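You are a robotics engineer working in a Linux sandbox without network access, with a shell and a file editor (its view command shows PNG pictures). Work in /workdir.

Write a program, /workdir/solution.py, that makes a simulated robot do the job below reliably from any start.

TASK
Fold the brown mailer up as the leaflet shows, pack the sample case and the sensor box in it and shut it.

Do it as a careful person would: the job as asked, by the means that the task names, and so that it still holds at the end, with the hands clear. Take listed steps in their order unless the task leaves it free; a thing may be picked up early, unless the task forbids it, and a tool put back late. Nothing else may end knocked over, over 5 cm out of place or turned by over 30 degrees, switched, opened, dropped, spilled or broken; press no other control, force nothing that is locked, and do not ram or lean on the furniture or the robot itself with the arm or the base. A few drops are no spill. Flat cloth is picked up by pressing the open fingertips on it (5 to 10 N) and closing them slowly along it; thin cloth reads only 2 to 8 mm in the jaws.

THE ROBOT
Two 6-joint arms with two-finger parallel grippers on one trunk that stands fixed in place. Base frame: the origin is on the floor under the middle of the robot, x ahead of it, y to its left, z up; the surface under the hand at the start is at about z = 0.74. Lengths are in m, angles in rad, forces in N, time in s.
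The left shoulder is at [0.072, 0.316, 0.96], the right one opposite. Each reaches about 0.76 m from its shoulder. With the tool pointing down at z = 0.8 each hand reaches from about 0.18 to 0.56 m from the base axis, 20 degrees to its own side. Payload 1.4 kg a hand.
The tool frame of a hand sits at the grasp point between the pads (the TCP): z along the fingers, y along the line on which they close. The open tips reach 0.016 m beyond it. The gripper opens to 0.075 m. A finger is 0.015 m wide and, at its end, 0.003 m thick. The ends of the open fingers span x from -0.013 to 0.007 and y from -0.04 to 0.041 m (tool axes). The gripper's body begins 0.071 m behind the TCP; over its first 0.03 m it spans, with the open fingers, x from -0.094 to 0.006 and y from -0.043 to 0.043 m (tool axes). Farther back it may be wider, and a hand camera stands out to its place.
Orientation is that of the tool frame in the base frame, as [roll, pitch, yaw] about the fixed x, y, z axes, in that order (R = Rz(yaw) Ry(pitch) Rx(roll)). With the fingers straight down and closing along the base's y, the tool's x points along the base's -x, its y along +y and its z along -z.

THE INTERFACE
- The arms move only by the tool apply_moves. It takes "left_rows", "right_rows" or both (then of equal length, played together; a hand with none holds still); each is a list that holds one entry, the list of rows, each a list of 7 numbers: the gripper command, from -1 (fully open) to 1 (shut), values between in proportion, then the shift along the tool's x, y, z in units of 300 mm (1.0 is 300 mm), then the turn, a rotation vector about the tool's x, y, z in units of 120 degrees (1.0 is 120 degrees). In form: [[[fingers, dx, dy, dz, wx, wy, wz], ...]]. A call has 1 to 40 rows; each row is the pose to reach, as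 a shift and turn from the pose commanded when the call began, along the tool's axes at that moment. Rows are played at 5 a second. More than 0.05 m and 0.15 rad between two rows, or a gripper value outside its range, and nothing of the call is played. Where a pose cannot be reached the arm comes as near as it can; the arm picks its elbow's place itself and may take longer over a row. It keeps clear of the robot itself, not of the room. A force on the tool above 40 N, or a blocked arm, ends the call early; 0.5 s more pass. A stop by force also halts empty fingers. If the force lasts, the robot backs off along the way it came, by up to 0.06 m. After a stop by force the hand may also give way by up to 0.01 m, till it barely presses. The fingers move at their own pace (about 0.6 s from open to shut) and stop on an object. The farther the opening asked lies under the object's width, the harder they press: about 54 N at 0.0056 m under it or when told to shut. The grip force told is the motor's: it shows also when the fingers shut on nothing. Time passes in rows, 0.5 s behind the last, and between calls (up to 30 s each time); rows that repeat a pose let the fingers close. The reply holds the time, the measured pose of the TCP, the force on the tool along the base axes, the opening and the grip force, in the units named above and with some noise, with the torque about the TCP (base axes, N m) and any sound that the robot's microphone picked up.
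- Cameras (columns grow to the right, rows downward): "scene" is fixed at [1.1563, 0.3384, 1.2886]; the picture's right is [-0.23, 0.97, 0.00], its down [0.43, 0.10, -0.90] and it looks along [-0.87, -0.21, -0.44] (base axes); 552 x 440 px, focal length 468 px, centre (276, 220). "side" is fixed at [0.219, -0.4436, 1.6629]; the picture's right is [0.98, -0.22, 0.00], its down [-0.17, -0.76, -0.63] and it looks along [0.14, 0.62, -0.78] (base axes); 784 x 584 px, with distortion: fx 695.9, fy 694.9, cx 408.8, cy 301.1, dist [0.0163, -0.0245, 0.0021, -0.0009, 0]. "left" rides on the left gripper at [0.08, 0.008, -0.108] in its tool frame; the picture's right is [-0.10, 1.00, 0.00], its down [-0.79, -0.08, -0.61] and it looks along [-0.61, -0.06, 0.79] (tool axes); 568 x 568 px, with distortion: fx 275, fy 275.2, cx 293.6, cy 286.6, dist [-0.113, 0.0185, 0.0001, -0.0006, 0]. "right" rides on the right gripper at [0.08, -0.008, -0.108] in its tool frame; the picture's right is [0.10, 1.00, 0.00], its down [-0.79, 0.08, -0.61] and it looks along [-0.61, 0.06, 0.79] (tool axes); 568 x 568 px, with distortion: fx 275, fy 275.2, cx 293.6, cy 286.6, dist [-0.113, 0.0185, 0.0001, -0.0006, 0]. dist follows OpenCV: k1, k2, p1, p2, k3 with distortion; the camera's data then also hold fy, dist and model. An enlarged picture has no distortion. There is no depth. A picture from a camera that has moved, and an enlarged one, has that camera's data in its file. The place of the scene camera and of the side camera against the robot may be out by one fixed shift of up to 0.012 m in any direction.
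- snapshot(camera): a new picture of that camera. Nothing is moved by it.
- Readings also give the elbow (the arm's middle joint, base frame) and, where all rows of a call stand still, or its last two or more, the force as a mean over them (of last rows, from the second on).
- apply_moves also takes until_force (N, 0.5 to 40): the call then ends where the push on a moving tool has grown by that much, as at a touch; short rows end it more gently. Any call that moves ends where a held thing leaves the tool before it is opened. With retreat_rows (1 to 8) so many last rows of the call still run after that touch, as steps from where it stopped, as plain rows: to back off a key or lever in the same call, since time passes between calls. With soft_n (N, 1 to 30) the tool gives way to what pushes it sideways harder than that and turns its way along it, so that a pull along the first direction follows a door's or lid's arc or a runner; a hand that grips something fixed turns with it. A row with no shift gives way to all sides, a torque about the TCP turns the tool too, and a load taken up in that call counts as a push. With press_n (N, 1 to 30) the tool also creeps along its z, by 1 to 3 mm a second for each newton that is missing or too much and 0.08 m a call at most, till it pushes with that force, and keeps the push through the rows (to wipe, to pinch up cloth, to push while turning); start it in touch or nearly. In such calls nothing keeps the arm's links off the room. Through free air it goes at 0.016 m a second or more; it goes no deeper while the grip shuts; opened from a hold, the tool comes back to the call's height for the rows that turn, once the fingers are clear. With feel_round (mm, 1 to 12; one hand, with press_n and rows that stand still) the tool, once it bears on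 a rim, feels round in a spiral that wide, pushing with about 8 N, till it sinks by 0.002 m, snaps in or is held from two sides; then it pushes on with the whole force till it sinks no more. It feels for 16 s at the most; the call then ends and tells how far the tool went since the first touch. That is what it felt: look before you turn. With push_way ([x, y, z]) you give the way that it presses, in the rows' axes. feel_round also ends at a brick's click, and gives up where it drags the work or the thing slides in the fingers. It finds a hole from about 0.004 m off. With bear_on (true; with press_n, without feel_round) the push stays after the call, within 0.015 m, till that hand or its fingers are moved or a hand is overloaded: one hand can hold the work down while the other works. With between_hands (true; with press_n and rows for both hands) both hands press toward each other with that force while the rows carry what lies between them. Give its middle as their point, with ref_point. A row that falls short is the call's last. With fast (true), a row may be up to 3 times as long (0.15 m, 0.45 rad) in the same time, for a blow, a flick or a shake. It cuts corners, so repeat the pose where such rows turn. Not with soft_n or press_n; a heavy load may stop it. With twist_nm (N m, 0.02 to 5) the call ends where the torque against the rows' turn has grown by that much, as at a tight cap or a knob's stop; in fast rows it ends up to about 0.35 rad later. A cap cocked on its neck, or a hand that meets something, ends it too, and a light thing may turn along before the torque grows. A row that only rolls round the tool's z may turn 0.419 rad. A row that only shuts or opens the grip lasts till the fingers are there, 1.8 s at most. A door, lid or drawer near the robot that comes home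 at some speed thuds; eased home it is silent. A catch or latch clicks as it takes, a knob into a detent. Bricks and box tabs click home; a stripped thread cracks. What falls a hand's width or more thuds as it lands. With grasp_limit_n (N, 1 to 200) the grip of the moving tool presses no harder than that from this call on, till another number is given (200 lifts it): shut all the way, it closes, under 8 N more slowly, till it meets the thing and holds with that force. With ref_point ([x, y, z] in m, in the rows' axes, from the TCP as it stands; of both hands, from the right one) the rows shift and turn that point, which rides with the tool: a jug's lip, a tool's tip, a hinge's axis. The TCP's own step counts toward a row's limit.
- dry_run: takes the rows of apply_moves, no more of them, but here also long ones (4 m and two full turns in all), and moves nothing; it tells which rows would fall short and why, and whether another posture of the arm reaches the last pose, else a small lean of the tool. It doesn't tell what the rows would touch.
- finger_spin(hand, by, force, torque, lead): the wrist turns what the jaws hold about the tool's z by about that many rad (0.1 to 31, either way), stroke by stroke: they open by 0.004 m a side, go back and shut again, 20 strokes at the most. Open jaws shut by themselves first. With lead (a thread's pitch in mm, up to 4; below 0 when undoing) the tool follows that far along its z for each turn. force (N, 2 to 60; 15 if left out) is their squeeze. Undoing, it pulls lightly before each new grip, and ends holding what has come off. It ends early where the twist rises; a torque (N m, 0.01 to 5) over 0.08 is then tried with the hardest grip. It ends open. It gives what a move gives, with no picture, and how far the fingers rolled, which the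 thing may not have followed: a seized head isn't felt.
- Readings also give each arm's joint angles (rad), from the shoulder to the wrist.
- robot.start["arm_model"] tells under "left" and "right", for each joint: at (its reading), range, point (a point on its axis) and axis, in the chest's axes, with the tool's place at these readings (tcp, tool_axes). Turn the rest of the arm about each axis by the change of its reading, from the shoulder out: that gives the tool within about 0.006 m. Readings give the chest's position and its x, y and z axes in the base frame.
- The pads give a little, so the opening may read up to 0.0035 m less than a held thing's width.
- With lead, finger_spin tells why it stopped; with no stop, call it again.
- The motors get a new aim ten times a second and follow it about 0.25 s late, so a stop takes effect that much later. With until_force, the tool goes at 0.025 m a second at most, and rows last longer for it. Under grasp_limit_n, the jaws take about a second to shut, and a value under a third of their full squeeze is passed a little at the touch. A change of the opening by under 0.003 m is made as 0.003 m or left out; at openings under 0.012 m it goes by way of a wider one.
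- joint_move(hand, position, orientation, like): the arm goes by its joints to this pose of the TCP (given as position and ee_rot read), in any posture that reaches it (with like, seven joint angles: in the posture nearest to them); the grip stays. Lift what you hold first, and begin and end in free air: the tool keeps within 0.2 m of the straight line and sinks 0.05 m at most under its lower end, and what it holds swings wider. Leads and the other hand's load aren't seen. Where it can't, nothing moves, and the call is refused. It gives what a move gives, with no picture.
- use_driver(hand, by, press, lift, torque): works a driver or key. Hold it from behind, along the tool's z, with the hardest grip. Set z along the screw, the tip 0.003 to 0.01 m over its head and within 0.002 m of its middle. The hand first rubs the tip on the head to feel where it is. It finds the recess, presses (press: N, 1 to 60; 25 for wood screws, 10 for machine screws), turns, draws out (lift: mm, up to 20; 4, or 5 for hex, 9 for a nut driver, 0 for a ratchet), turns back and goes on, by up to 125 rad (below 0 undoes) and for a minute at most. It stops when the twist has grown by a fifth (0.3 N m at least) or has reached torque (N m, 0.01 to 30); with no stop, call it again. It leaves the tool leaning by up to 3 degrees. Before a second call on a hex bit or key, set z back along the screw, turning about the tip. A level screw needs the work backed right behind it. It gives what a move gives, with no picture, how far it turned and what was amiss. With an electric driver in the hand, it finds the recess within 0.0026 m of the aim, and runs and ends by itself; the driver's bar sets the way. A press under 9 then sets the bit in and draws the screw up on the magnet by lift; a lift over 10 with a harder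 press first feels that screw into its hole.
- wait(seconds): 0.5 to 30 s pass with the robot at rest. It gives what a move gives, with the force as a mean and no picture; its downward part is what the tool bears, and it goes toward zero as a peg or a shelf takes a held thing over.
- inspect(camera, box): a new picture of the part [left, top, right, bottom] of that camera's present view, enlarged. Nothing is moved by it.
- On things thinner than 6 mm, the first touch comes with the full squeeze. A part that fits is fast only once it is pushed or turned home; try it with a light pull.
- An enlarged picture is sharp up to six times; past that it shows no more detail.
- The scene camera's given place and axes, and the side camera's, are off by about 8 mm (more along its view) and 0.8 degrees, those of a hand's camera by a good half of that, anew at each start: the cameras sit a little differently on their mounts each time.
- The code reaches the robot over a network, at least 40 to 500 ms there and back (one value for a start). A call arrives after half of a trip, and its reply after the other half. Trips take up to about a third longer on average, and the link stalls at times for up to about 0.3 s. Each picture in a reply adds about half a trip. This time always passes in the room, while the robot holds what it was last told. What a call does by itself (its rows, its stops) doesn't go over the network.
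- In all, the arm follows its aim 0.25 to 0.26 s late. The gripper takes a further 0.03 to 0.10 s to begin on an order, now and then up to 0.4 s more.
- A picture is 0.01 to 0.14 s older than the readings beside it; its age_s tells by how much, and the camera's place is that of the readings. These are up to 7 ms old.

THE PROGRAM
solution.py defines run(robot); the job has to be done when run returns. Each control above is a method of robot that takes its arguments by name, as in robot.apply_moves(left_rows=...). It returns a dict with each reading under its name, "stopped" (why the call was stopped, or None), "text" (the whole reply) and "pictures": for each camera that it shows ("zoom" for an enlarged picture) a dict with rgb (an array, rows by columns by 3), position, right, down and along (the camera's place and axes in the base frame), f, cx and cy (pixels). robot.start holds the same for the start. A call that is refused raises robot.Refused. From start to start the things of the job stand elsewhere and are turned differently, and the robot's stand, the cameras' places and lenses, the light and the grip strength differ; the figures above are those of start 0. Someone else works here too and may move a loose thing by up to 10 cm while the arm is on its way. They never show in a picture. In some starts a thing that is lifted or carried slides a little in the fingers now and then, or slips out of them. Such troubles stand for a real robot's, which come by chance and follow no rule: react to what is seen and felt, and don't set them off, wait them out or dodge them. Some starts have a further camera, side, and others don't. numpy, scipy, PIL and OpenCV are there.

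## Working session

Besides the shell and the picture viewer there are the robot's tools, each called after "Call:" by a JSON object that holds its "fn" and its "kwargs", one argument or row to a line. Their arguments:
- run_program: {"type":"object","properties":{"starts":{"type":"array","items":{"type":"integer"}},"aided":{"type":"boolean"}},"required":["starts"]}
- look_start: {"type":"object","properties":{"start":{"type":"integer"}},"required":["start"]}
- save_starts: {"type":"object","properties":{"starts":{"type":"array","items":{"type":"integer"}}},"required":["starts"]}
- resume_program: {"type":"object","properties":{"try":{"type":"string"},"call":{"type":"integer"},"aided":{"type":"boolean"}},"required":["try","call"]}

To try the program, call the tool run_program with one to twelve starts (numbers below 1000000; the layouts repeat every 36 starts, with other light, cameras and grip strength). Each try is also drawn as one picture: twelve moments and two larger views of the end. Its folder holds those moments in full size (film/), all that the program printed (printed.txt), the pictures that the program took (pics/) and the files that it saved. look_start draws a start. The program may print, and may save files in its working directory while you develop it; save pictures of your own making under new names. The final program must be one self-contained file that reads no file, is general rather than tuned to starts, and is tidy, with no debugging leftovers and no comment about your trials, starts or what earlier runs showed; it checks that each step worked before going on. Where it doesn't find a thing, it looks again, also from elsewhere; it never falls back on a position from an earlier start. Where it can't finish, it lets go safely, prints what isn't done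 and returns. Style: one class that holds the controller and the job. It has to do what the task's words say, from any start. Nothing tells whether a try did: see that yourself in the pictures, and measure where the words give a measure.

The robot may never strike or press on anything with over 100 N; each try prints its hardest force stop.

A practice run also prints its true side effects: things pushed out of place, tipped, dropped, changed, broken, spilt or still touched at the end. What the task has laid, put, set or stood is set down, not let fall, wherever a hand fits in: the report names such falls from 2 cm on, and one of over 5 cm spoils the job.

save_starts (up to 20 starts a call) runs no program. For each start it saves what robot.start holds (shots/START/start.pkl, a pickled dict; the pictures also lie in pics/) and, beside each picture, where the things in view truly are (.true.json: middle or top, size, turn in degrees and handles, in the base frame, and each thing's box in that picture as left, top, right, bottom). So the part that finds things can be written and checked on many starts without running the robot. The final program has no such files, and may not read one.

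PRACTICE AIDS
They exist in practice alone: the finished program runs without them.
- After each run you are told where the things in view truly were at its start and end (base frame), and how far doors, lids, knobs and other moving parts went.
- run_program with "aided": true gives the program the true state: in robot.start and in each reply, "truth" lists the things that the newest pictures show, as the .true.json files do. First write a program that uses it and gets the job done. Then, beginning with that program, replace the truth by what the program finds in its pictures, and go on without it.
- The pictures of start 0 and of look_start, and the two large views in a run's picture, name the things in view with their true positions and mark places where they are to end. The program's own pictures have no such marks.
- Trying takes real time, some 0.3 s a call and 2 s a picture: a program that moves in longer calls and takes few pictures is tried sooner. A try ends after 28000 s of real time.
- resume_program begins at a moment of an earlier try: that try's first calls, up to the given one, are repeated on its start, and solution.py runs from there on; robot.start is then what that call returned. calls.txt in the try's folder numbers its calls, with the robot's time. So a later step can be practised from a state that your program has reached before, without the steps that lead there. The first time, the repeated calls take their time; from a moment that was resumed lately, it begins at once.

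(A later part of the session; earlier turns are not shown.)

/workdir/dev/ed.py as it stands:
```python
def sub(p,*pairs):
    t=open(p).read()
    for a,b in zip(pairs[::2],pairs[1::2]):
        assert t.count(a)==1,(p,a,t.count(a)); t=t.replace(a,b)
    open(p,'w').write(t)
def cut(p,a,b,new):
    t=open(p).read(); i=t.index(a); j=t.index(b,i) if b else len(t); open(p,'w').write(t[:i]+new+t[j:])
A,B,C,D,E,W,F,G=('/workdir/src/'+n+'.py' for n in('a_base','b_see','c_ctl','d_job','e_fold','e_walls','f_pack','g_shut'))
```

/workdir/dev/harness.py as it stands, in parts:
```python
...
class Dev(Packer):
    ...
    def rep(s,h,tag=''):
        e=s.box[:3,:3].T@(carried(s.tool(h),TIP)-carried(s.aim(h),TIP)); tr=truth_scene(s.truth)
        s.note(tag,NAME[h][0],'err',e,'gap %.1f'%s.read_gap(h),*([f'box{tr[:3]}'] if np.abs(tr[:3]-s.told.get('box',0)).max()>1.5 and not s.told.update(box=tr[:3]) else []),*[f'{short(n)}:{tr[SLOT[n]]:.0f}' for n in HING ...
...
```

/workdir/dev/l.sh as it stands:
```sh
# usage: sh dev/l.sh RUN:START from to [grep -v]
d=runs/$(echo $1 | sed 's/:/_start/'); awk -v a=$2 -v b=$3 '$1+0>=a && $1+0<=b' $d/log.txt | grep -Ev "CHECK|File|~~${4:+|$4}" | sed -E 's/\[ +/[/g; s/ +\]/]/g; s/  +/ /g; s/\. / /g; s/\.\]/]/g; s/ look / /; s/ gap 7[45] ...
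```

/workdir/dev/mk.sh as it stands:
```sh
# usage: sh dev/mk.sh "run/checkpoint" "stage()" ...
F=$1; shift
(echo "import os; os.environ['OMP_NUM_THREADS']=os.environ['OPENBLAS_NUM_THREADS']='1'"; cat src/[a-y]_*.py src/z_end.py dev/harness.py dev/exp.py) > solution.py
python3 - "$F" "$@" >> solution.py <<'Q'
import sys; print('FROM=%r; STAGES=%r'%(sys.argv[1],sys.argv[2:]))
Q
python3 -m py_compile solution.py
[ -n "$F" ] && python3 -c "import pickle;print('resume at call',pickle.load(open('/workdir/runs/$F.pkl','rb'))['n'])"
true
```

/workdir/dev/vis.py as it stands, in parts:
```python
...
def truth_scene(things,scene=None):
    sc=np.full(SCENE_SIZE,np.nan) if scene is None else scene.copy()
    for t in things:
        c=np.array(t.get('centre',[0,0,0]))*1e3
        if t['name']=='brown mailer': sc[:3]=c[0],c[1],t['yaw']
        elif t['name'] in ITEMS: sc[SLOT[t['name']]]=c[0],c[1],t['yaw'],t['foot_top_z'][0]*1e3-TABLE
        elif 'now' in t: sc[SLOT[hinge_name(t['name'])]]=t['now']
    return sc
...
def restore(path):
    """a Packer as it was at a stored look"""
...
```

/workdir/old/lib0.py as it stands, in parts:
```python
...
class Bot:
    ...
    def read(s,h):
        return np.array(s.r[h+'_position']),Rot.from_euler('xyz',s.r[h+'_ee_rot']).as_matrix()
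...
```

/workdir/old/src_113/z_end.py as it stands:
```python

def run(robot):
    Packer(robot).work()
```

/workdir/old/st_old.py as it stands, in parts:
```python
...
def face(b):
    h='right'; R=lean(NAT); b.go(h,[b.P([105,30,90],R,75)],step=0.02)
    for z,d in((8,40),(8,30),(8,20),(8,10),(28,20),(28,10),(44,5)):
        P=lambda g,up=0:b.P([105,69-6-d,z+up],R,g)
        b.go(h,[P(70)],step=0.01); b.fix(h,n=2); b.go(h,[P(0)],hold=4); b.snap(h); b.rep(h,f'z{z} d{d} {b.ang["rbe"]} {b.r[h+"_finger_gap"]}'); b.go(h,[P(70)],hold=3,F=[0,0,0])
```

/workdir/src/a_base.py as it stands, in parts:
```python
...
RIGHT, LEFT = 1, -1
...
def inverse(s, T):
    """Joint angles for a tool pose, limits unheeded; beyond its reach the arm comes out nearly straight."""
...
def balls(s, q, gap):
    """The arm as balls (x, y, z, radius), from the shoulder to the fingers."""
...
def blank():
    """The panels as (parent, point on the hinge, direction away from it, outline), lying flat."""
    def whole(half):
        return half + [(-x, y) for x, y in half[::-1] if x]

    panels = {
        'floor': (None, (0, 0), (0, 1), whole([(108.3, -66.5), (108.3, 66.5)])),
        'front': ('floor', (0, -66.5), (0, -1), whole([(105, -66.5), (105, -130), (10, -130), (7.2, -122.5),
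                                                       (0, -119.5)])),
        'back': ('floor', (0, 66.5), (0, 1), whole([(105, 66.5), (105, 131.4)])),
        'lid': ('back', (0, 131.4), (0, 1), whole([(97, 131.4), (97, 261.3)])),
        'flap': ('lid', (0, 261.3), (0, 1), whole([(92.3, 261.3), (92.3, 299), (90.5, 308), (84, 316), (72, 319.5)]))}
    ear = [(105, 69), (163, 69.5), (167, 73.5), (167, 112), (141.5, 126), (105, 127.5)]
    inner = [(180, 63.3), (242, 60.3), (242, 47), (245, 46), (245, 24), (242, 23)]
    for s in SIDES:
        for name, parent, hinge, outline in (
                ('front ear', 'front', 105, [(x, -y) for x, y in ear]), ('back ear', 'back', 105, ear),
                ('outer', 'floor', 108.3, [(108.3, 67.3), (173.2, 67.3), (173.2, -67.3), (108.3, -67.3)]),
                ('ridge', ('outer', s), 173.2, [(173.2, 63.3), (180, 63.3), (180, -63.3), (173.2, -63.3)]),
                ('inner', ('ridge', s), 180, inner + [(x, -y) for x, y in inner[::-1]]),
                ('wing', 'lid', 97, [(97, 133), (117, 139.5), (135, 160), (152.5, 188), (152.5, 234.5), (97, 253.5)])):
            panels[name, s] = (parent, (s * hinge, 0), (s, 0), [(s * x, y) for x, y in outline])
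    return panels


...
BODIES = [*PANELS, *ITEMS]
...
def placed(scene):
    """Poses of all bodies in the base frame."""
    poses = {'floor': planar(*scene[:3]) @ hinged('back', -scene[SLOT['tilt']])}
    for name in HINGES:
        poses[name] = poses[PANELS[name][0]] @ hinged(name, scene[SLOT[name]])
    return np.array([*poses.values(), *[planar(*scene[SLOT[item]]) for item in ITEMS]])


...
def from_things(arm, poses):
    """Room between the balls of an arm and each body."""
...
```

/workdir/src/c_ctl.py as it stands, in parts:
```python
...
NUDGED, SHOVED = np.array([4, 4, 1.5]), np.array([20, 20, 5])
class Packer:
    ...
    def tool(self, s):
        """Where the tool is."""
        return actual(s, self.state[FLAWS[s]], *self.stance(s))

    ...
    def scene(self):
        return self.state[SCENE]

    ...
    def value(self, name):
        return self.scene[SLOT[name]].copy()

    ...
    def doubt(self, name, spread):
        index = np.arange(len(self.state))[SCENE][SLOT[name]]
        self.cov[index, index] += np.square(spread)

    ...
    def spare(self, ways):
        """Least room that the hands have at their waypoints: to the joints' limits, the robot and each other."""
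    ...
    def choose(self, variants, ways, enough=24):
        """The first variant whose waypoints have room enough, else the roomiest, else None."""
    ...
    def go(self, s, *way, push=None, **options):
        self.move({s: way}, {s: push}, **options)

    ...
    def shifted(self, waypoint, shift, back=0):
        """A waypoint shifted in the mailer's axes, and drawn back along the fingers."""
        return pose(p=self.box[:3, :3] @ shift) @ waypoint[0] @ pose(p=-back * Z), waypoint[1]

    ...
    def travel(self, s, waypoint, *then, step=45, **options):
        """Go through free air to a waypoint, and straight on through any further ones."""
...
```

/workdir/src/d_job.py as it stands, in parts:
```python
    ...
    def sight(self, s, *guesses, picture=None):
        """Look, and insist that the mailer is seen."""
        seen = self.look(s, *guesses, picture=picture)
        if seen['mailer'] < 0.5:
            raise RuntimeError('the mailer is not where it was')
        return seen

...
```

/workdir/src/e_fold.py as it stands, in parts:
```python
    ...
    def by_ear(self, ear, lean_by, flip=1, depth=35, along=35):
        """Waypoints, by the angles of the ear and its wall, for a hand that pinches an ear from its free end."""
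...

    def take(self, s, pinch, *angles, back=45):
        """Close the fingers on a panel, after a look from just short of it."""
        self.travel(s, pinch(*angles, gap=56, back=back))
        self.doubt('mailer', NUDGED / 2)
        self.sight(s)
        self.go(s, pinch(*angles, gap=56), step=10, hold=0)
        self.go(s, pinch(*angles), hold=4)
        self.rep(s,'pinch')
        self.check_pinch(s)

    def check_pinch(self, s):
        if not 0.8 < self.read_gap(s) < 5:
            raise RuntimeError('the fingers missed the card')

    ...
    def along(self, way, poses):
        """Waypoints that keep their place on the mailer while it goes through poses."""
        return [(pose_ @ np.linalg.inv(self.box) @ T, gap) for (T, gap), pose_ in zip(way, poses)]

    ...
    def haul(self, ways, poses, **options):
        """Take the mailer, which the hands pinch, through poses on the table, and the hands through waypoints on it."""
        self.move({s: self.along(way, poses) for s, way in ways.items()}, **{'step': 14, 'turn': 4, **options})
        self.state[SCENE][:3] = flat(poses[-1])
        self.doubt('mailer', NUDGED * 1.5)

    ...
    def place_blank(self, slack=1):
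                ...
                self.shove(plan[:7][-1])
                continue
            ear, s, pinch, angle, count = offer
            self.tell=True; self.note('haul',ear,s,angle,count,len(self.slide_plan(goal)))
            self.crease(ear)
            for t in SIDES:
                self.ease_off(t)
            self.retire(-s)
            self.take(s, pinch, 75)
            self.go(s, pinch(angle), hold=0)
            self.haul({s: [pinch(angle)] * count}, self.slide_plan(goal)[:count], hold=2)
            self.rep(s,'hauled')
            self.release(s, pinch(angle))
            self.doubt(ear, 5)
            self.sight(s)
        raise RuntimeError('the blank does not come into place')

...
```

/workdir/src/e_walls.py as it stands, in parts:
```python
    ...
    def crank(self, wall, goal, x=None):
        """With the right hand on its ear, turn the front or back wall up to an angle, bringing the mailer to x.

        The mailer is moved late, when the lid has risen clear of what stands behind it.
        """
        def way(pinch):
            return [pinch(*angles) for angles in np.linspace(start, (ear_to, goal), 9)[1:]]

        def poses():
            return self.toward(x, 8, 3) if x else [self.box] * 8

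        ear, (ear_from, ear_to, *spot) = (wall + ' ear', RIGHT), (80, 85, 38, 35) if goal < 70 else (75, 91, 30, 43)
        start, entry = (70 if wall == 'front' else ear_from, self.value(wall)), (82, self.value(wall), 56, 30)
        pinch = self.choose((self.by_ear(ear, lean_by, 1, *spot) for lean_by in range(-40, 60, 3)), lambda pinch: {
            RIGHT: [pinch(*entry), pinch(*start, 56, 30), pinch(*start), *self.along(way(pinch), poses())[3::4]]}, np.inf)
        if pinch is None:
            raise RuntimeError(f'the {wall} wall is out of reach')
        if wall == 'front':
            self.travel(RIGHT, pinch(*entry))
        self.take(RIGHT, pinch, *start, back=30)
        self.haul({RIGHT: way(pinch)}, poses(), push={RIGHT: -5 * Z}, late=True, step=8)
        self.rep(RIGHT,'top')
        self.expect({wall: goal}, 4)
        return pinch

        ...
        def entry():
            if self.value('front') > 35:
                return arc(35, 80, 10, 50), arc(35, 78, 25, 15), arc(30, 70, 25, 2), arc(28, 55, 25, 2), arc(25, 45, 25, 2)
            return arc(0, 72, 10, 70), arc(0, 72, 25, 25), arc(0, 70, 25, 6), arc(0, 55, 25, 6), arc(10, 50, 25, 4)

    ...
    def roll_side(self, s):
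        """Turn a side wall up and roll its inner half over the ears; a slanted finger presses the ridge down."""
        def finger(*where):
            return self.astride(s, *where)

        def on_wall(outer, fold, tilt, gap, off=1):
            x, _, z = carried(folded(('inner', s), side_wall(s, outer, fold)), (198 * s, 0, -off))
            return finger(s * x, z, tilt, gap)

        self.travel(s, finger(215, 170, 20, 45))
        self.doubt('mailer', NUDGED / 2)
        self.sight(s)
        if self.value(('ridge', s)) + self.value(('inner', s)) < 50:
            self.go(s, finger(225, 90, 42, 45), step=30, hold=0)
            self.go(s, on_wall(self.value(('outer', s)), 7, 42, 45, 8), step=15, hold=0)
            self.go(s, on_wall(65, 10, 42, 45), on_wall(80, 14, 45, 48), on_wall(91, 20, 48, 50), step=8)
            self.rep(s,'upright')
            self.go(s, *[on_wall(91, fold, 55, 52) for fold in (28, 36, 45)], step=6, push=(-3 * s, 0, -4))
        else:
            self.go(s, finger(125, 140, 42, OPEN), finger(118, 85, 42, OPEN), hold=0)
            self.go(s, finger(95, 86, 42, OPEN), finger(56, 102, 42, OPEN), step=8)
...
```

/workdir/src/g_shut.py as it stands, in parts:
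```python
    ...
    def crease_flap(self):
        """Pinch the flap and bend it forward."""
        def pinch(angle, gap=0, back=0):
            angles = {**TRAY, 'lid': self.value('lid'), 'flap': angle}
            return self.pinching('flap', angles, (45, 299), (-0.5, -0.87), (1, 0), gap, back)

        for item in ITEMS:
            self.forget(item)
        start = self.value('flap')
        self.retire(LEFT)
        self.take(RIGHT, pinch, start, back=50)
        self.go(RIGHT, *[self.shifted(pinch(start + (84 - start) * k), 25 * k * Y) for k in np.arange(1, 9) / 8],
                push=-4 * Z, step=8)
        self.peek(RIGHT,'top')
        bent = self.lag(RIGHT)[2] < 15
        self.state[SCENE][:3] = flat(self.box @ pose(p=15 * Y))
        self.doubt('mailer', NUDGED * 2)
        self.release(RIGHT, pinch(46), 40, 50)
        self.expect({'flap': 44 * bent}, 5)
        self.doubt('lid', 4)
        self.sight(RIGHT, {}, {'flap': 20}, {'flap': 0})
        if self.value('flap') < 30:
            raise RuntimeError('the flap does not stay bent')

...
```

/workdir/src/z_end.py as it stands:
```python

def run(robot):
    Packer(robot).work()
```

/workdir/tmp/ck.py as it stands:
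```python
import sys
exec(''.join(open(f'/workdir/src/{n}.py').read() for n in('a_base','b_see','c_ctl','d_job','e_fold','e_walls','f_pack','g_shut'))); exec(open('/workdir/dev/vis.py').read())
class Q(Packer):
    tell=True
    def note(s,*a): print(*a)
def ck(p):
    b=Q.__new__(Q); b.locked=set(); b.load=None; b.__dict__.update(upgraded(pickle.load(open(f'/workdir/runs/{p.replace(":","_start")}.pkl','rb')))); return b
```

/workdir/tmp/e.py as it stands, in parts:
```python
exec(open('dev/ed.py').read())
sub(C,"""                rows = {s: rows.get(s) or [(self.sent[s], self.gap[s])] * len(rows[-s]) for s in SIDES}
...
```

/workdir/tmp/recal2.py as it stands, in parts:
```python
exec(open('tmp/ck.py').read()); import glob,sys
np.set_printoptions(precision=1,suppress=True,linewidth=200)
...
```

```bash
cd /workdir; W=200 sh dev/l.sh 118:58 190 260; cat tmp/v.py
```

```text
192 == let_go()
192 TIGHT ['right'] {'body': 7}
196 == find_mailer()
214 l 0.86 d[-1.3 -1.5 0.1] box[396.3 8.3 -91.9] e[-3.7 0.3 0.1] front=3!0(-) back=20(-) ri=8!12(0.9) lfe=64(0.9) lbe=63!66(0.9) lo=47(0.9) lr=9!5(-) li=5!10(0.9) TILT21
214 r 0.74 d[1.4 -0.7 -0.4] box[396.3 9.2 -91.7] e[-3.7 1.2 0.3] ro=44(0.1) ri=8!12(0.6) lfe=62!66(0.9) lr=8!5(-) li=5!10(0.9) TILT21 senso[457.1 -378.7 29.6](1.0)e[5.1 5.3 0.6]
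214 l 0.90 d[0.1 1.3 -0] box[395.9 9.2 -91.7] e[-4.1 1.2 0.3] ro=47!43(0.5) ri=8!12(1.0) lfe=62!66(-) lr=8!5(-) li=5!10(0.9) TILT21
214 == fold_tray()
214 == fold_tray
221 l 0.76 d[-1.1 4.7 0.2] box[393.3 8.4 -91.4] e[-1.7 0.4 0.6] ro=47!43(0.7) ri=9!12(1.0) lfe=66(0.6) lbe=67(0.4) li=5!10(0.7)
225 r 0.73 d[4.5 -0.9 0.2] box[394.9 12.2 -91.7] e[-2.1 1.2 0.3] back=22(-) rfe=53(0.7) ro=47!42(0.2) rr=7!3(-) ri=7!12(-) lr=8!5(-) li=5!10(0.9)
227 pinch r err [4 -4 -5.2] gap 0.0 box[422 55 -92] front:0 ro:35 rr:3 ri:12 lr:5 li:9
227 (c for c in st if c.isalnum() or c in '-_'))
import sys
exec(''.join(open(f'/workdir/src/{n}.py').read() for n in('a_base','b_see','c_ctl'))); exec(open('/workdir/dev/vis.py').read())
ims=[]
for n in sys.argv[2:]:
    b,h,p=restore(glob.glob(f'/workdir/runs/{sys.argv[1].replace(":","_start") if ":" in sys.argv[1] else sys.argv[1]+"_*"}/looks/{int(n):04d}.pkl')[0]); b.state=b.d.get('after',b.state)
    ims.append(overlay(p,b.camera(p),b.scene))
sheet(ims,min(len(ims),2 if len(ims)==4 else 3),int(os.environ.get('PW',568)))
```

```bash
cd /workdir; PW=568 python3 tmp/v.py 118:58 225; ls runs/118_start58/film; grep -n "" runs/118_start58/calls.txt | tail -12 | cut -c1-150
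```

```text
00_453s.png
01_453s.png
02_480s.png
03_480s.png
04_480s.png
05_480s.png
06_535s.png
07_535s.png
08_535s.png
09_535s.png
10_563s.png
11_563s.png
216:216 540.8 s apply_moves
217:217 543.0 s apply_moves
218:218 544.4 s apply_moves
219:219 546.1 s apply_moves
220:220 549.4 s apply_moves
221:221 549.7 s snapshot
222:222 551.8 s apply_moves
223:223 556.3 s apply_moves
224:224 557.9 s apply_moves
225:225 558.2 s snapshot
226:226 560.6 s apply_moves
227:227 562.4 s apply_moves
```

View /workdir/tmp/a.png

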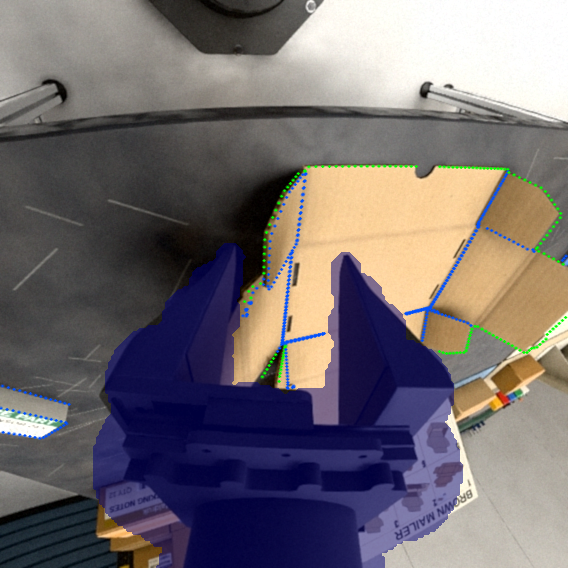

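```bash
cd /workdir; cat > tmp/t1.py <<'Q'
exec(open('tmp/ck.py').read())
np.set_printoptions(precision=0,suppress=True,linewidth=200)
c,h,p=restore('runs/118_start58/looks/0225.pkl'); b=ck('118:58/find_mailer') ; b.state=c.d['after']; b.reply=c.reply; b.motors=c.motors; b.heading=c.heading; b.sent=c.sent
tr=truth_scene(c.reply['truth'],b.scene); print(tr[:3],b.scene[:3]); tr[:3]=b.scene[:3]
print('tool in box',(np.linalg.inv(b.box)@b.tool(1))[:3].round(2).tolist())
ear=('front ear',1); names=[('outer',1),('ridge',1),('inner',1),ear]; idx=[BODIES.index(n) for n in names]
for lean_by in (-40,-30,-20,-10,0,10,20,30):
    pinch=b.by_ear(ear,lean_by,1,38,35); out=[]
    for a in (70,76,82):
        T,g=pinch(a,0,56); out.append(from_things(balls(1,inverse(1,T),g),placed(tr))[idx])
    way=[pinch(*x) for x in np.linspace((70,0),(85,42),9)[1:]]
    print(lean_by,*out,'spare',[round(b.spare({1:[w]})) for w in (pinch(82,0,56,30),pinch(70,0,56,30),pinch(70,0),way[3],way[7])])
Q
python3 tmp/t1.py; for s in 37 49 45; do grep -E "pinch r|top r" runs/113_start$s/log.txt | sed -n 1,40p | grep -B1 "top r" | head -5 | cut -c1-150; done
```

```text
[397.  11. -92.] [395.  12. -92.]
tool in box [[-0.04, -0.94, -0.33, 140.13], [-0.99, 0.01, 0.1, -107.36], [-0.09, 0.33, -0.94, 81.5]]
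-40 [28. 31. 18.  5.] [32. 36. 28.  0.] [33. 37. 37. -5.] spare [-42, -48, -42, 7, 84]
-30 [25. 22. 10.  4.] [27. 27. 22.  0.] [31. 34. 32. -5.] spare [-13, -21, -31, 34, 112]
-20 [20. 18.  1.  5.] [22. 23. 12. -0.] [26. 29. 24. -5.] spare [12, 4, -15, 61, 106]
-10 [14. 14. -6.  5.] [17. 19.  6. -0.] [22. 24. 18. -5.] spare [36, 27, 8, 89, 38]
0 [ 9.  8. -8.  5.] [12. 13.  4.  0.] [17. 20. 14. -5.] spare [64, 55, 36, 115, -20]
10 [  5.   1. -11.   4.] [ 8.  6.  0. -0.] [12. 14. 11. -5.] spare [93, 84, 63, 96, -113]
20 [ -1.  -7. -13.   4.] [ 3. -0. -5. -2.] [ 8.  8.  5. -5.] spare [121, 113, 90, 24, -160]
30 [ -9. -10. -13.   4.] [ -6. -11. -11.  -1.] [-1. -3. -3. -7.] spare [70, 100, 117, -37, -195]
168 pinch r err [-1.  -0.3 -0.5] gap 2.0 rbe:80 ro:48 ri:15 li:12
169 top r err [-5.5 -5.3 -0.7] gap 2.0 box[379.   8. -90.] back:62 rfe:33 rbe:83 ro:46 ri:15 li:11
180 pinch r err [-4.1 -1.  -1.3] gap 2.0 box[388.   3. -92.] rfe:76 rr:6 ri:15 li:11
181 top r err [-3.2  4.1  2.9] gap 2.0 box[397.   3. -91.] front:40 rfe:84 rr:6 ri:15 li:11
--
187 pinch r err [-1.4 -0.3  0.4] gap 2.0 rbe:80 ro:50 rr:4 ri:12 li:11
188 top r err [-2.7 -3.1  2.1] gap 2.0 box[388.  -2. -89.] back:63 rfe:30 rbe:86 ro:49 rr:4 ri:12 li:11
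199 pinch r err [-2.1 -3.9 -1.7] gap 2.0 box[397.  -5. -92.] rfe:62 rr:2 lo:46 li:11
200 top r err [-0.9  3.5  2.5] gap 2.0 box[411.  -1. -91.] front:40 rfe:84 rr:2 lo:45 li:11
--
178 pinch r err [-1.  -0.3  0.8] gap 2.1 rbe:80 rr:4 ri:12 li:12
179 top r err [-4.1 -4.9 -0.9] gap 2.1 box[385.   9. -90.] back:62 rfe:26 rbe:84 rr:4 ri:12 lr:4 li:12
```

```bash
cd /workdir; cat > tmp/e1.py <<'Q'
exec(open('dev/ed.py').read())
cut(W,"        ear, (ear_from, ear_to, *spot)","        self.haul({RIGHT: way(pinch)}",'''        def entry(pinch, back):
            low = max(0, 66 - self.value(ear))
            return self.shifted(pinch(ear_from + low, start[1], 56, back), low * np.array([1.6, 0, -0.4]))

        ear, (ear_from, ear_to, *spot) = (wall + ' ear', RIGHT), (80, 85, 38, 35) if goal < 70 else (75, 91, 30, 43)
        start = ear_from, self.value(wall)
        pinch = self.choose((self.by_ear(ear, lean_by, 1, *spot) for lean_by in range(-40, 60, 3)), lambda pinch: {
            RIGHT: [entry(pinch, 30), entry(pinch, 0), pinch(*start), *self.along(way(pinch), poses())[3::4]]}, np.inf)
        if pinch is None:
            raise RuntimeError(f'the {wall} wall is out of reach')
        self.face(RIGHT, entry(pinch, 30))
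        self.take(RIGHT, entry(pinch, 0), pinch(*start, 44), pinch(*start))
''')
sub(W,'''        The mailer is moved late, when the lid has risen clear of what stands behind it.
''','''        The lower the ear lies, the more upright and the farther out the fingers come in, to miss the side wall.
        The mailer is moved late, when the lid has risen clear of what stands behind it.
''')
cut(E,"    def take(self","    def check_pinch",'''    def face(self, s, waypoint):
        """Go to a waypoint just short of the mailer, and look from there."""
        self.travel(s, waypoint)
        self.doubt('mailer', NUDGED / 2)
        return self.sight(s)

    def take(self, s, *way):
        """Bring the open fingers about a panel, and close them on it at the last waypoint."""
        self.go(s, *way[:-1], step=10, hold=0)
        self.go(s, way[-1], hold=4)
        self.rep(s,'pinch')
        self.check_pinch(s)

''')
sub(E,"            self.take(s, pinch, 75)\n","            self.face(s, pinch(75, gap=56, back=45))\n            self.take(s, pinch(75, gap=56), pinch(75))\n")
sub(G,"        self.take(RIGHT, pinch, start, back=50)\n","        self.face(RIGHT, pinch(start, 56, 50))\n        self.take(RIGHT, pinch(start, 56), pinch(start))\n")
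sub(W,'''        self.travel(s, finger(215, 170, 20, 45))
        self.doubt('mailer', NUDGED / 2)
        self.sight(s)
''','''        self.face(s, finger(215, 170, 20, 45))
''')
Q
python3 tmp/e1.py; cat >> tmp/t1.py <<'Q'
print()
for lean_by in (-20,-10,-5,0,10):
    pinch=b.by_ear(ear,lean_by,1,38,35); out=[]; low=15
    W=[b.shifted(pinch(80+low,0,56,bk),low*np.array([1.6,0,-.4])) for bk in (30,15,0)]+[pinch(80,0,44)]
    print(lean_by,*[from_things(balls(1,inverse(1,T),g),placed(tr))[idx] for T,g in W],[round(b.spare({1:[w]})) for w in W])
Q
python3 tmp/t1.py | tail -5;  sh dev/mk.sh "113_start58/mishap192" "let_go()" "find_mailer()" "fold_tray()"
```

```text
-20 [45. 48. 44. 15.] [35. 37. 34.  6.] [24. 27. 23.  5.] [28. 29. 25. -4.] [7, -7, -14, -14]
-10 [41. 40. 35. 16.] [28. 30. 26.  6.] [19. 22. 16.  5.] [23. 25. 20. -4.] [32, 20, 11, 13]
-5 [38. 37. 32. 17.] [26. 27. 22.  6.] [16. 19. 13.  5.] [21. 23. 18. -4.] [46, 35, 25, 27]
0 [35. 35. 29. 17.] [24. 24. 20.  6.] [13. 16. 10.  5.] [19. 20. 16. -4.] [61, 49, 39, 41]
10 [29. 31. 22. 16.] [20. 17. 15.  6.] [ 8. 11.  6.  5.] [14. 15. 13. -4.] [90, 78, 67, 69]
resume at call 192
```

```bash
cd /workdir; sh dev/mk.sh "" "work()"; python3 dev/fake.py 14 2>&1 | tail -12 | cut -c1-200
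```

```text
272 [0.1, 0.4, -0.1] 0.1 26.11
279 [0.1, 0.4, -0.1]
286 [0.1, 0.4, -0.1]
303 grip 2.2 0.0
305 [0.1, -0.4, -0.4] 0.0 26.27
307 [0.1, -0.4, -0.4] 0.0 26.11
309 [0.1, -0.4, -0.4] 0.0 26.11
316 [0.1, -0.4, -0.4]
352 case [-60. -53.] [60.  3.]
352 case [-60. -53.] [60.  3.]
352 case [-60. -53.] [60.  3.]
```

```bash
cd /workdir; grep -E "MISHAP|Error|ANEW|ROUTE|TIGHT|choose" tmp/fake/log.txt | head -20 | cut -c1-160; tail -2 tmp/fake/log.txt | cut -c1-200
```

```text
376 == lower_lid
389 == tuck
```

Call:
{"fn": "run_program", "kwargs": {
  "starts": [104,44,45,53,58,59,61,66,70,75],
  "aided": true
}}

```text
start 104: the program ran to its end; ended at 976 s after 421 calls; force stops 3, the hardest at 48 N; side effects: none; picture: runs/119_start104/film.png
truly, at the start (base frame, m): brown mailer middle [0.498, -0.007, 0.741], turned 46.0 degrees; sample case middle [0.541, 0.42, 0.749], turned -74.0 degrees; brown mailer inside top [0.495, -0.004, 0.743], turned 46.0 degrees; sensor box middle [0.429, -0.358, 0.75], turned -149.0 degrees; brown mailer left inner wall middle [0.35, -0.16, 0.741], turned to 0.0 degrees (shut 90.0, open 0.0); brown mailer left wall top middle [0.375, -0.134, 0.741], turned to 0.0 degrees (shut 90.0, open 0.0); brown mailer left outer wall middle [0.4, -0.108, 0.741], turned to 0.0 degrees (shut 90.0, open 0.0); brown mailer left back ear middle [0.334, -0.036, 0.741], turned to 0.0 degrees (shut 90.0, open 0.0); brown mailer left front ear middle [0.474, -0.172, 0.741], turned to -0.0 degrees (shut 90.0, open 0.0); brown mailer left lid wing middle [0.271, 0.043, 0.741], turned to 0.0 degrees (shut 90.0, open 0.0); brown mailer back wall middle [0.426, 0.062, 0.741], turned to -0.0 degrees (shut 90.0, open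 0.0); brown mailer tuck flap middle [0.289, 0.195, 0.741], turned to -0.0 degrees (shut 90.0, open 0.0); brown mailer front wall middle [0.569, -0.075, 0.741], turned to 0.0 degrees (shut 90.0, open 0.0); brown mailer lid middle [0.356, 0.13, 0.741], turned to 0.0 degrees (shut 90.0, open 0.0); brown mailer right lid wing middle [0.439, 0.218, 0.741], turned to 0.0 degrees (shut 90.0, open 0.0)
truly, at the end (base frame, m): brown mailer middle [0.366, -0.009, 0.741], turned -91.0 degrees; sample case middle [0.541, 0.42, 0.749], turned -74.0 degrees; brown mailer inside top [0.37, -0.009, 0.743], turned -91.0 degrees; sensor box middle [0.429, -0.358, 0.75], turned -149.0 degrees; brown mailer left inner wall middle [0.371, 0.177, 0.81], turned to 9.3 degrees (shut 90.0, open 0.0); brown mailer right inner wall middle [0.361, -0.215, 0.773], turned to 14.4 degrees (shut 90.0, open 0.0); brown mailer left wall top middle [0.37, 0.154, 0.783], turned to 3.5 degrees (shut 90.0, open 0.0); brown mailer right wall top middle [0.362, -0.184, 0.756], turned to 4.4 degrees (shut 90.0, open 0.0); brown mailer right back ear middle [0.434, -0.128, 0.783], turned to 65.8 degrees (shut 90.0, open 0.0); brown mailer right lid wing middle [0.524, -0.134, 0.833], turned to -0.1 degrees (shut 90.0, open 0.0); brown mailer right front ear middle [0.297, -0.13, 0.781], turned to 52.3 degrees (shut 90.0, open 0.0); brown mailer right outer wall middle [0.363, -0.149, 0.748], turned to 12.1 degrees (shut 90.0, open 0.0); brown mailer left outer wall middle [0.369, 0.126, 0.761], turned to 37.0 degrees (shut 90.0, open 0.0); brown mailer left front ear middle [0.306, 0.109, 0.783], turned to 67.2 degrees (shut 90.0, open 0.0); brown mailer left back ear middle [0.439, 0.107, 0.783], turned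 to 66.2 degrees (shut 90.0, open 0.0); brown mailer left lid wing middle [0.53, 0.109, 0.833], turned to 0.0 degrees (shut 90.0, open 0.0)
truly, parts that move: brown mailer left inner wall turns from 90 (shut) to 0 (open) degrees: 0 at the start, 0 to 27.5 on the way, 9.3 at the end; brown mailer left wall top turns from 90 (shut) to 0 (open) degrees: 0 at the start, 0 to 17.5 on the way, 3.5 at the end; brown mailer left outer wall turns from 90 (shut) to 0 (open) degrees: 0 at the start, 0 to 102.4 on the way, 37 at the end; brown mailer left back ear turns from 90 (shut) to 0 (open) degrees: 0 at the start, 0 to 127.7 on the way, 66.2 at the end; brown mailer left front ear turns from 90 (shut) to 0 (open) degrees: -0 at the start, -0 to 130.6 on the way, 67.2 at the end; brown mailer left lid wing turns from 90 (shut) to 0 (open) degrees: 0 at the start, 0 to 0 on the way, 0 at the end; brown mailer back wall turns from 90 (shut) to 0 (open) degrees: -0 at the start, -0 to 92 on the way, 43.9 at the end; brown mailer tuck flap turns from 90 (shut) to 0 (open) degrees: -0 at the start, -0 to -0 on the way, -0 at the end
Trying again to fold the mailer up: a hand met something: stopped in row 6 (right hand): the force on the tool passed its limit at 47 N (the readings are from after the stop); the commanded pose is now the measured one.
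Trying again to fold the mailer up: a hand met something: stopped in row 6 (right hand): the force on the tool passed its limit at 48 N (the readings are from after the stop); the commanded pose is now the measured one.
Trying again to fold the mailer up: the fingers missed the card.
Stopped: a hand met something: stopped in row 6 (right hand): the force on the tool passed its limit at 48 N (the readings are from after the stop); the commanded pose is now the measured one. Still to do: fold the mailer up, pack the things, shut the lid.

start 44: the program ran to its end; ended at 1001 s after 470 calls; force stops 0; side effects: none; picture: runs/119_start44/film.png
truly, at the start (base frame, m): brown mailer middle [0.535, 0.203, 0.741], turned 97.0 degrees; sample case middle [0.545, 0.495, 0.749], turned -177.0 degrees; brown mailer inside top [0.531, 0.202, 0.743], turned 97.0 degrees; sensor box middle [0.704, -0.14, 0.75], turned 39.0 degrees; brown mailer right lid wing middle [0.324, 0.299, 0.741], turned to 0.0 degrees (shut 90.0, open 0.0); brown mailer right inner wall middle [0.509, 0.413, 0.741], turned to 0.0 degrees (shut 90.0, open 0.0); brown mailer right back ear middle [0.421, 0.325, 0.741], turned to 0.0 degrees (shut 90.0, open 0.0); brown mailer right wall top middle [0.513, 0.378, 0.741], turned to 0.0 degrees (shut 90.0, open 0.0)
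truly, at the end (base frame, m): brown mailer middle [0.399, -0.011, 0.741], turned -87.0 degrees; sample case middle [0.371, -0.013, 0.752], turned 93.0 degrees; brown mailer inside top [0.403, -0.01, 0.743], turned -87.0 degrees; sensor box middle [0.44, -0.011, 0.753], turned 93.0 degrees; brown mailer right wall top middle [0.405, -0.116, 0.806], turned to 93.2 degrees (shut 90.0, open 0.0); brown mailer left wall top middle [0.393, 0.094, 0.806], turned to 93.0 degrees (shut 90.0, open 0.0); brown mailer right outer wall middle [0.406, -0.119, 0.774], turned to 89.6 degrees (shut 90.0, open 0.0); brown mailer right front ear middle [0.368, -0.118, 0.773], turned to 89.6 degrees (shut 90.0, open 0.0); brown mailer right lid wing middle [0.405, -0.108, 0.78], turned to 89.1 degrees (shut 90.0, open 0.0); brown mailer right inner wall middle [0.405, -0.112, 0.774], turned to 86.2 degrees (shut 90.0, open 0.0); brown mailer right back ear middle [0.441, -0.113, 0.772], turned to 89.6 degrees (shut 90.0, open 0.0); brown mailer left outer wall middle [0.393, 0.098, 0.774], turned to 89.6 degrees (shut 90.0, open 0.0); brown mailer left lid wing middle [0.393, 0.087, 0.78], turned to 89.1 degrees (shut 90.0, open 0.0); brown mailer left inner wall middle [0.393, 0.091, 0.774], turned to 86.4 degrees (shut 90.0, open 0.0); brown mailer left front ear middle [0.356, 0.092, 0.773], turned to 89.6 degrees (shut 90.0, open 0.0); brown mailer left back ear middle [0.429, 0.097, 0.772], turned to 89.6 degrees (shut 90.0, open 0.0)
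truly, parts that move: brown mailer right lid wing turns from 90 (shut) to 0 (open) degrees: 0 at the start, 0 to 95.5 on the way, 89.1 at the end; brown mailer right inner wall turns from 90 (shut) to 0 (open) degrees: 0 at the start, 0 to 109.9 on the way, 86.2 at the end; brown mailer right back ear turns from 90 (shut) to 0 (open) degrees: 0 at the start, 0 to 130.6 on the way, 89.6 at the end; brown mailer right wall top turns from 90 (shut) to 0 (open) degrees: 0 at the start, 0 to 99.2 on the way, 93.2 at the end; brown mailer left inner wall turns from 90 (shut) to 0 (open) degrees: 0 at the start, 0 to 110.3 on the way, 86.4 at the end; brown mailer left lid wing turns from 90 (shut) to 0 (open) degrees: 0 at the start, 0 to 93 on the way, 89.1 at the end; brown mailer left back ear turns from 90 (shut) to 0 (open) degrees: 0 at the start, 0 to 126.5 on the way, 89.6 at the end; brown mailer left wall top turns from 90 (shut) to 0 (open) degrees: 0 at the start, 0 to 98.4 on the way, 93 at the end
Trying again to crease the blank: a hand met something: stopped in row 7 (right hand): the arm was blocked (hand on something outside); the commanded pose is now the measured one.
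The mailer is folded, packed and shut.

start 45: the program ran to its end; ended at 850 s after 420 calls; force stops 0; side effects: none; picture: runs/119_start45/film.png
truly, at the start (base frame, m): brown mailer middle [0.429, 0.132, 0.741], turned -94.0 degrees; sample case middle [0.541, 0.487, 0.749], turned -173.0 degrees; brown mailer inside top [0.433, 0.132, 0.743], turned -94.0 degrees; sensor box middle [0.63, -0.148, 0.75], turned -137.0 degrees; brown mailer left inner wall middle [0.444, 0.344, 0.741], turned to 0.0 degrees (shut 90.0, open 0.0); brown mailer left front ear middle [0.341, 0.274, 0.741], turned to -0.0 degrees (shut 90.0, open 0.0); brown mailer left wall top middle [0.442, 0.309, 0.741], turned to 0.0 degrees (shut 90.0, open 0.0); brown mailer right inner wall middle [0.414, -0.079, 0.741], turned to 0.0 degrees (shut 90.0, open 0.0); brown mailer left outer wall middle [0.439, 0.273, 0.741], turned to 0.0 degrees (shut 90.0, open 0.0); brown mailer right wall top middle [0.417, -0.044, 0.741], turned to 0.0 degrees (shut 90.0, open 0.0)
truly, at the end (base frame, m): brown mailer middle [0.399, -0.006, 0.741], turned -88.0 degrees; sample case middle [0.37, -0.012, 0.752], turned 92.0 degrees; brown mailer inside top [0.403, -0.006, 0.743], turned -88.0 degrees; sensor box middle [0.438, -0.013, 0.753], turned -87.0 degrees; brown mailer right wall top middle [0.404, -0.111, 0.806], turned to 93.2 degrees (shut 90.0, open 0.0); brown mailer left wall top middle [0.395, 0.099, 0.806], turned to 93.0 degrees (shut 90.0, open 0.0); brown mailer right outer wall middle [0.404, -0.114, 0.774], turned to 89.6 degrees (shut 90.0, open 0.0); brown mailer right front ear middle [0.367, -0.112, 0.773], turned to 89.6 degrees (shut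 90.0, open 0.0); brown mailer right lid wing middle [0.403, -0.103, 0.78], turned to 89.1 degrees (shut 90.0, open 0.0); brown mailer right inner wall middle [0.404, -0.107, 0.774], turned to 86.1 degrees (shut 90.0, open 0.0); brown mailer right back ear middle [0.44, -0.109, 0.772], turned to 89.6 degrees (shut 90.0, open 0.0); brown mailer left outer wall middle [0.395, 0.103, 0.774], turned to 89.6 degrees (shut 90.0, open 0.0); brown mailer left lid wing middle [0.395, 0.092, 0.78], turned to 89.1 degrees (shut 90.0, open 0.0); brown mailer left front ear middle [0.358, 0.098, 0.773], turned to 89.6 degrees (shut 90.0, open 0.0); brown mailer left inner wall middle [0.395, 0.096, 0.774], turned to 86.3 degrees (shut 90.0, open 0.0); brown mailer left back ear middle [0.431, 0.101, 0.772], turned to 89.6 degrees (shut 90.0, open 0.0)
truly, parts that move: brown mailer left inner wall turns from 90 (shut) to 0 (open) degrees: 0 at the start, 0 to 105.9 on the way, 86.3 at the end; brown mailer left front ear turns from 90 (shut) to 0 (open) degrees: -0 at the start, -0 to 131.4 on the way, 89.6 at the end; brown mailer left wall top turns from 90 (shut) to 0 (open) degrees: 0 at the start, 0 to 99 on the way, 93 at the end; brown mailer right inner wall turns from 90 (shut) to 0 (open) degrees: 0 at the start, 0 to 110.4 on the way, 86.1 at the end; brown mailer left outer wall turns from 90 (shut) to 0 (open) degrees: 0 at the start, 0 to 101.1 on the way, 89.6 at the end; brown mailer right wall top turns from 90 (shut) to 0 (open) degrees: 0 at the start, 0 to 98 on the way, 93.2 at the end; brown mailer right outer wall turns from 90 (shut) to 0 (open) degrees: 0 at the start, 0 to 102.5 on the way, 89.6 at the end; brown mailer right front ear turns from 90 (shut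) to 0 (open) degrees: -0 at the start, -0 to 130.8 on the way, 89.6 at the end
The mailer is folded, packed and shut.

start 53: the program ran to its end; ended at 719 s after 321 calls; force stops 0; side effects: none; picture: runs/119_start53/film.png
truly, at the start (base frame, m): brown mailer middle [0.388, 0.045, 0.741], turned -79.0 degrees; sample case middle [0.531, 0.441, 0.749], turned 135.0 degrees; brown mailer inside top [0.392, 0.046, 0.743], turned -79.0 degrees; sensor box middle [0.612, -0.17, 0.75], turned -129.0 degrees; brown mailer left outer wall middle [0.362, 0.183, 0.741], turned to 0.0 degrees (shut 90.0, open 0.0); brown mailer left wall top middle [0.355, 0.219, 0.741], turned to 0.0 degrees (shut 90.0, open 0.0); brown mailer left inner wall middle [0.348, 0.253, 0.741], turned to 0.0 degrees (shut 90.0, open 0.0); brown mailer left back ear middle [0.459, 0.196, 0.741], turned to 0.0 degrees (shut 90.0, open 0.0); brown mailer left front ear middle [0.267, 0.159, 0.741], turned to -0.0 degrees (shut 90.0, open 0.0); brown mailer back wall middle [0.486, 0.064, 0.741], turned to -0.0 degrees (shut 90.0, open 0.0); brown mailer left lid wing middle [0.559, 0.202, 0.741], turned to 0.0 degrees (shut 90.0, open 0.0); brown mailer front wall middle [0.292, 0.026, 0.741], turned to 0.0 degrees (shut 90.0, open 0.0); brown mailer lid middle [0.581, 0.082, 0.741], turned to -0.0 degrees (shut 90.0, open 0.0); brown mailer right outer wall middle [0.415, -0.093, 0.741], turned to 0.0 degrees (shut 90.0, open 0.0); brown mailer right inner wall middle [0.429, -0.163, 0.741], turned to 0.0 degrees (shut 90.0, open 0.0); brown mailer right back ear middle [0.51, -0.069, 0.741], turned to 0.0 degrees (shut 90.0, open 0.0)
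truly, at the end (base frame, m): brown mailer middle [0.393, 0.003, 0.742], turned -89.0 degrees; sample case middle [0.531, 0.441, 0.749], turned 135.0 degrees; brown mailer inside top [0.397, 0.003, 0.743], turned -89.0 degrees; sensor box middle [0.456, -0.389, 0.75], turned -120.0 degrees; brown mailer left inner wall middle [0.39, 0.176, 0.822], turned to 10.7 degrees (shut 90.0, open 0.0); brown mailer right inner wall middle [0.396, -0.18, 0.813], turned to 8.2 degrees (shut 90.0, open 0.0); brown mailer left wall top middle [0.39, 0.158, 0.791], turned to 4.1 degrees (shut 90.0, open 0.0); brown mailer right wall top middle [0.396, -0.159, 0.785], turned to 6.3 degrees (shut 90.0, open 0.0); brown mailer left outer wall middle [0.391, 0.134, 0.765], turned to 46.0 degrees (shut 90.0, open 0.0); brown mailer right outer wall middle [0.395, -0.131, 0.762], turned to 38.8 degrees (shut 90.0, open 0.0); brown mailer left front ear middle [0.302, 0.119, 0.777], turned to 65.7 degrees (shut 90.0, open 0.0); brown mailer right front ear middle [0.306, -0.116, 0.776], turned to 64.5 degrees (shut 90.0, open 0.0); brown mailer left back ear middle [0.476, 0.122, 0.778], turned to 64.4 degrees (shut 90.0, open 0.0); brown mailer right back ear middle [0.48, -0.114, 0.778], turned to 64.4 degrees (shut 90.0, open 0.0); brown mailer left lid wing middle [0.58, 0.127, 0.789], turned to 0.0 degrees (shut 90.0, open 0.0); brown mailer right lid wing middle [0.584, -0.115, 0.789], turned to 0.0 degrees (shut 90.0, open 0.0)
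truly, parts that move: brown mailer left outer wall turns from 90 (shut) to 0 (open) degrees: 0 at the start, 0 to 103.3 on the way, 46 at the end; brown mailer left wall top turns from 90 (shut) to 0 (open) degrees: 0 at the start, 0 to 17.2 on the way, 4.1 at the end; brown mailer left inner wall turns from 90 (shut) to 0 (open) degrees: 0 at the start, 0 to 28.3 on the way, 10.7 at the end; brown mailer left back ear turns from 90 (shut) to 0 (open) degrees: 0 at the start, 0 to 128.6 on the way, 64.4 at the end; brown mailer left front ear turns from 90 (shut) to 0 (open) degrees: -0 at the start, -0 to 131.8 on the way, 65.7 at the end; brown mailer back wall turns from 90 (shut) to 0 (open) degrees: -0 at the start, -0.1 to 62.5 on the way, 21.7 at the end; brown mailer left lid wing turns from 90 (shut) to 0 (open) degrees: 0 at the start, 0 to 0 on the way, 0 at the end; brown mailer front wall turns from 90 (shut) to 0 (open) degrees: 0 at the start, -0.7 to 39.3 on the way, 16.4 at the end
Trying again to fold the mailer up: the fingers missed the card.
Trying again to fold the mailer up: the fingers missed the card.
Trying again to fold the mailer up: the fingers missed the card.
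Stopped: the fingers missed the card. Still to do: fold the mailer up, pack the things, shut the lid.

start 58: the program ran to its end; ended at 1037 s after 448 calls; force stops 0; side effects: none; picture: runs/119_start58/film.png
truly, at the start (base frame, m): brown mailer middle [0.394, 0.081, 0.741], turned -70.0 degrees; sample case middle [0.61, 0.527, 0.749], turned 6.0 degrees; brown mailer inside top [0.398, 0.083, 0.743], turned -70.0 degrees; sensor box middle [0.624, -0.143, 0.75], turned 23.0 degrees; brown mailer left inner wall middle [0.322, 0.281, 0.741], turned to 0.0 degrees (shut 90.0, open 0.0); brown mailer left wall top middle [0.334, 0.247, 0.741], turned to 0.0 degrees (shut 90.0, open 0.0); brown mailer right inner wall middle [0.466, -0.118, 0.741], turned to 0.0 degrees (shut 90.0, open 0.0); brown mailer left outer wall middle [0.346, 0.214, 0.741], turned to 0.0 degrees (shut 90.0, open 0.0); brown mailer right front ear middle [0.348, -0.079, 0.741], turned to -0.0 degrees (shut 90.0, open 0.0); brown mailer left back ear middle [0.44, 0.241, 0.741], turned to 0.0 degrees (shut 90.0, open 0.0); brown mailer right wall top middle [0.454, -0.085, 0.741], turned to 0.0 degrees (shut 90.0, open 0.0); brown mailer left front ear middle [0.256, 0.175, 0.741], turned to -0.0 degrees (shut 90.0, open 0.0)
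truly, at the end (base frame, m): brown mailer middle [0.401, -0.003, 0.741], turned -87.0 degrees; sample case middle [0.386, -0.01, 0.752], turned -88.0 degrees; brown mailer inside top [0.405, -0.003, 0.743], turned -87.0 degrees; sensor box middle [0.44, -0.011, 0.753], turned 94.0 degrees; brown mailer right wall top middle [0.408, -0.108, 0.806], turned to 92.9 degrees (shut 90.0, open 0.0); brown mailer left wall top middle [0.395, 0.102, 0.806], turned to 93.6 degrees (shut 90.0, open 0.0); brown mailer right front ear middle [0.371, -0.11, 0.773], turned to 89.6 degrees (shut 90.0, open 0.0); brown mailer right outer wall middle [0.408, -0.112, 0.774], turned to 89.6 degrees (shut 90.0, open 0.0); brown mailer left outer wall middle [0.395, 0.105, 0.774], turned to 89.6 degrees (shut 90.0, open 0.0); brown mailer right lid wing middle [0.407, -0.101, 0.78], turned to 89.1 degrees (shut 90.0, open 0.0); brown mailer right inner wall middle [0.407, -0.105, 0.774], turned to 86.5 degrees (shut 90.0, open 0.0); brown mailer left lid wing middle [0.395, 0.094, 0.78], turned to 89.1 degrees (shut 90.0, open 0.0); brown mailer left front ear middle [0.358, 0.099, 0.773], turned to 89.6 degrees (shut 90.0, open 0.0); brown mailer left inner wall middle [0.395, 0.098, 0.774], turned to 85.7 degrees (shut 90.0, open 0.0); brown mailer left back ear middle [0.431, 0.104, 0.772], turned to 89.6 degrees (shut 90.0, open 0.0); brown mailer right back ear middle [0.444, -0.106, 0.772], turned to 89.6 degrees (shut 90.0, open 0.0)
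truly, parts that move: brown mailer left inner wall turns from 90 (shut) to 0 (open) degrees: 0 at the start, 0 to 110.5 on the way, 85.7 at the end; brown mailer left wall top turns from 90 (shut) to 0 (open) degrees: 0 at the start, 0 to 98.8 on the way, 93.6 at the end; brown mailer right inner wall turns from 90 (shut) to 0 (open) degrees: 0 at the start, 0 to 110.6 on the way, 86.5 at the end; brown mailer left outer wall turns from 90 (shut) to 0 (open) degrees: 0 at the start, 0 to 102.9 on the way, 89.6 at the end; brown mailer right front ear turns from 90 (shut) to 0 (open) degrees: -0 at the start, -0 to 131.9 on the way, 89.6 at the end; brown mailer left back ear turns from 90 (shut) to 0 (open) degrees: 0 at the start, 0 to 129 on the way, 89.6 at the end; brown mailer right wall top turns from 90 (shut) to 0 (open) degrees: 0 at the start, 0 to 96 on the way, 92.9 at the end; brown mailer left front ear turns from 90 (shut) to 0 (open) degrees: -0 at the start, -0 to 130.9 on the way, 89.6 at the end
Trying again to fold the mailer up: the mailer is not where it was.
The mailer is folded, packed and shut.

start 59: the program ran to its end; ended at 611 s after 196 calls; force stops 0; side effects: none; picture: runs/119_start59/film.png
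truly, at the start (base frame, m): brown mailer middle [0.358, 0.316, 0.741], turned 154.0 degrees; sample case middle [0.289, 0.573, 0.749], turned -20.0 degrees; brown mailer inside top [0.357, 0.312, 0.743], turned 154.0 degrees; sensor box middle [0.484, -0.257, 0.75], turned 41.0 degrees; brown mailer right front ear middle [0.279, 0.462, 0.741], turned to -0.0 degrees (shut 90.0, open 0.0); brown mailer right outer wall middle [0.231, 0.377, 0.741], turned to -0.0 degrees (shut 90.0, open 0.0); brown mailer right wall top middle [0.199, 0.392, 0.741], turned to -0.0 degrees (shut 90.0, open 0.0); brown mailer right inner wall middle [0.167, 0.408, 0.741], turned to -0.0 degrees (shut 90.0, open 0.0); brown mailer front wall middle [0.401, 0.405, 0.741], turned to 0.0 degrees (shut 90.0, open 0.0); brown mailer right back ear middle [0.194, 0.286, 0.741], turned to 0.0 degrees (shut 90.0, open 0.0); brown mailer back wall middle [0.315, 0.226, 0.741], turned to -0.0 degrees (shut 90.0, open 0.0); brown mailer left front ear middle [0.522, 0.346, 0.741], turned to -0.0 degrees (shut 90.0, open 0.0); brown mailer right lid wing middle [0.163, 0.19, 0.741], turned to 0.0 degrees (shut 90.0, open 0.0); brown mailer left outer wall middle [0.485, 0.255, 0.741], turned to 0.0 degrees (shut 90.0, open 0.0); brown mailer lid middle [0.273, 0.139, 0.741], turned to -0.0 degrees (shut 90.0, open 0.0); brown mailer left back ear middle [0.438, 0.169, 0.741], turned to 0.0 degrees (shut 90.0, open 0.0)
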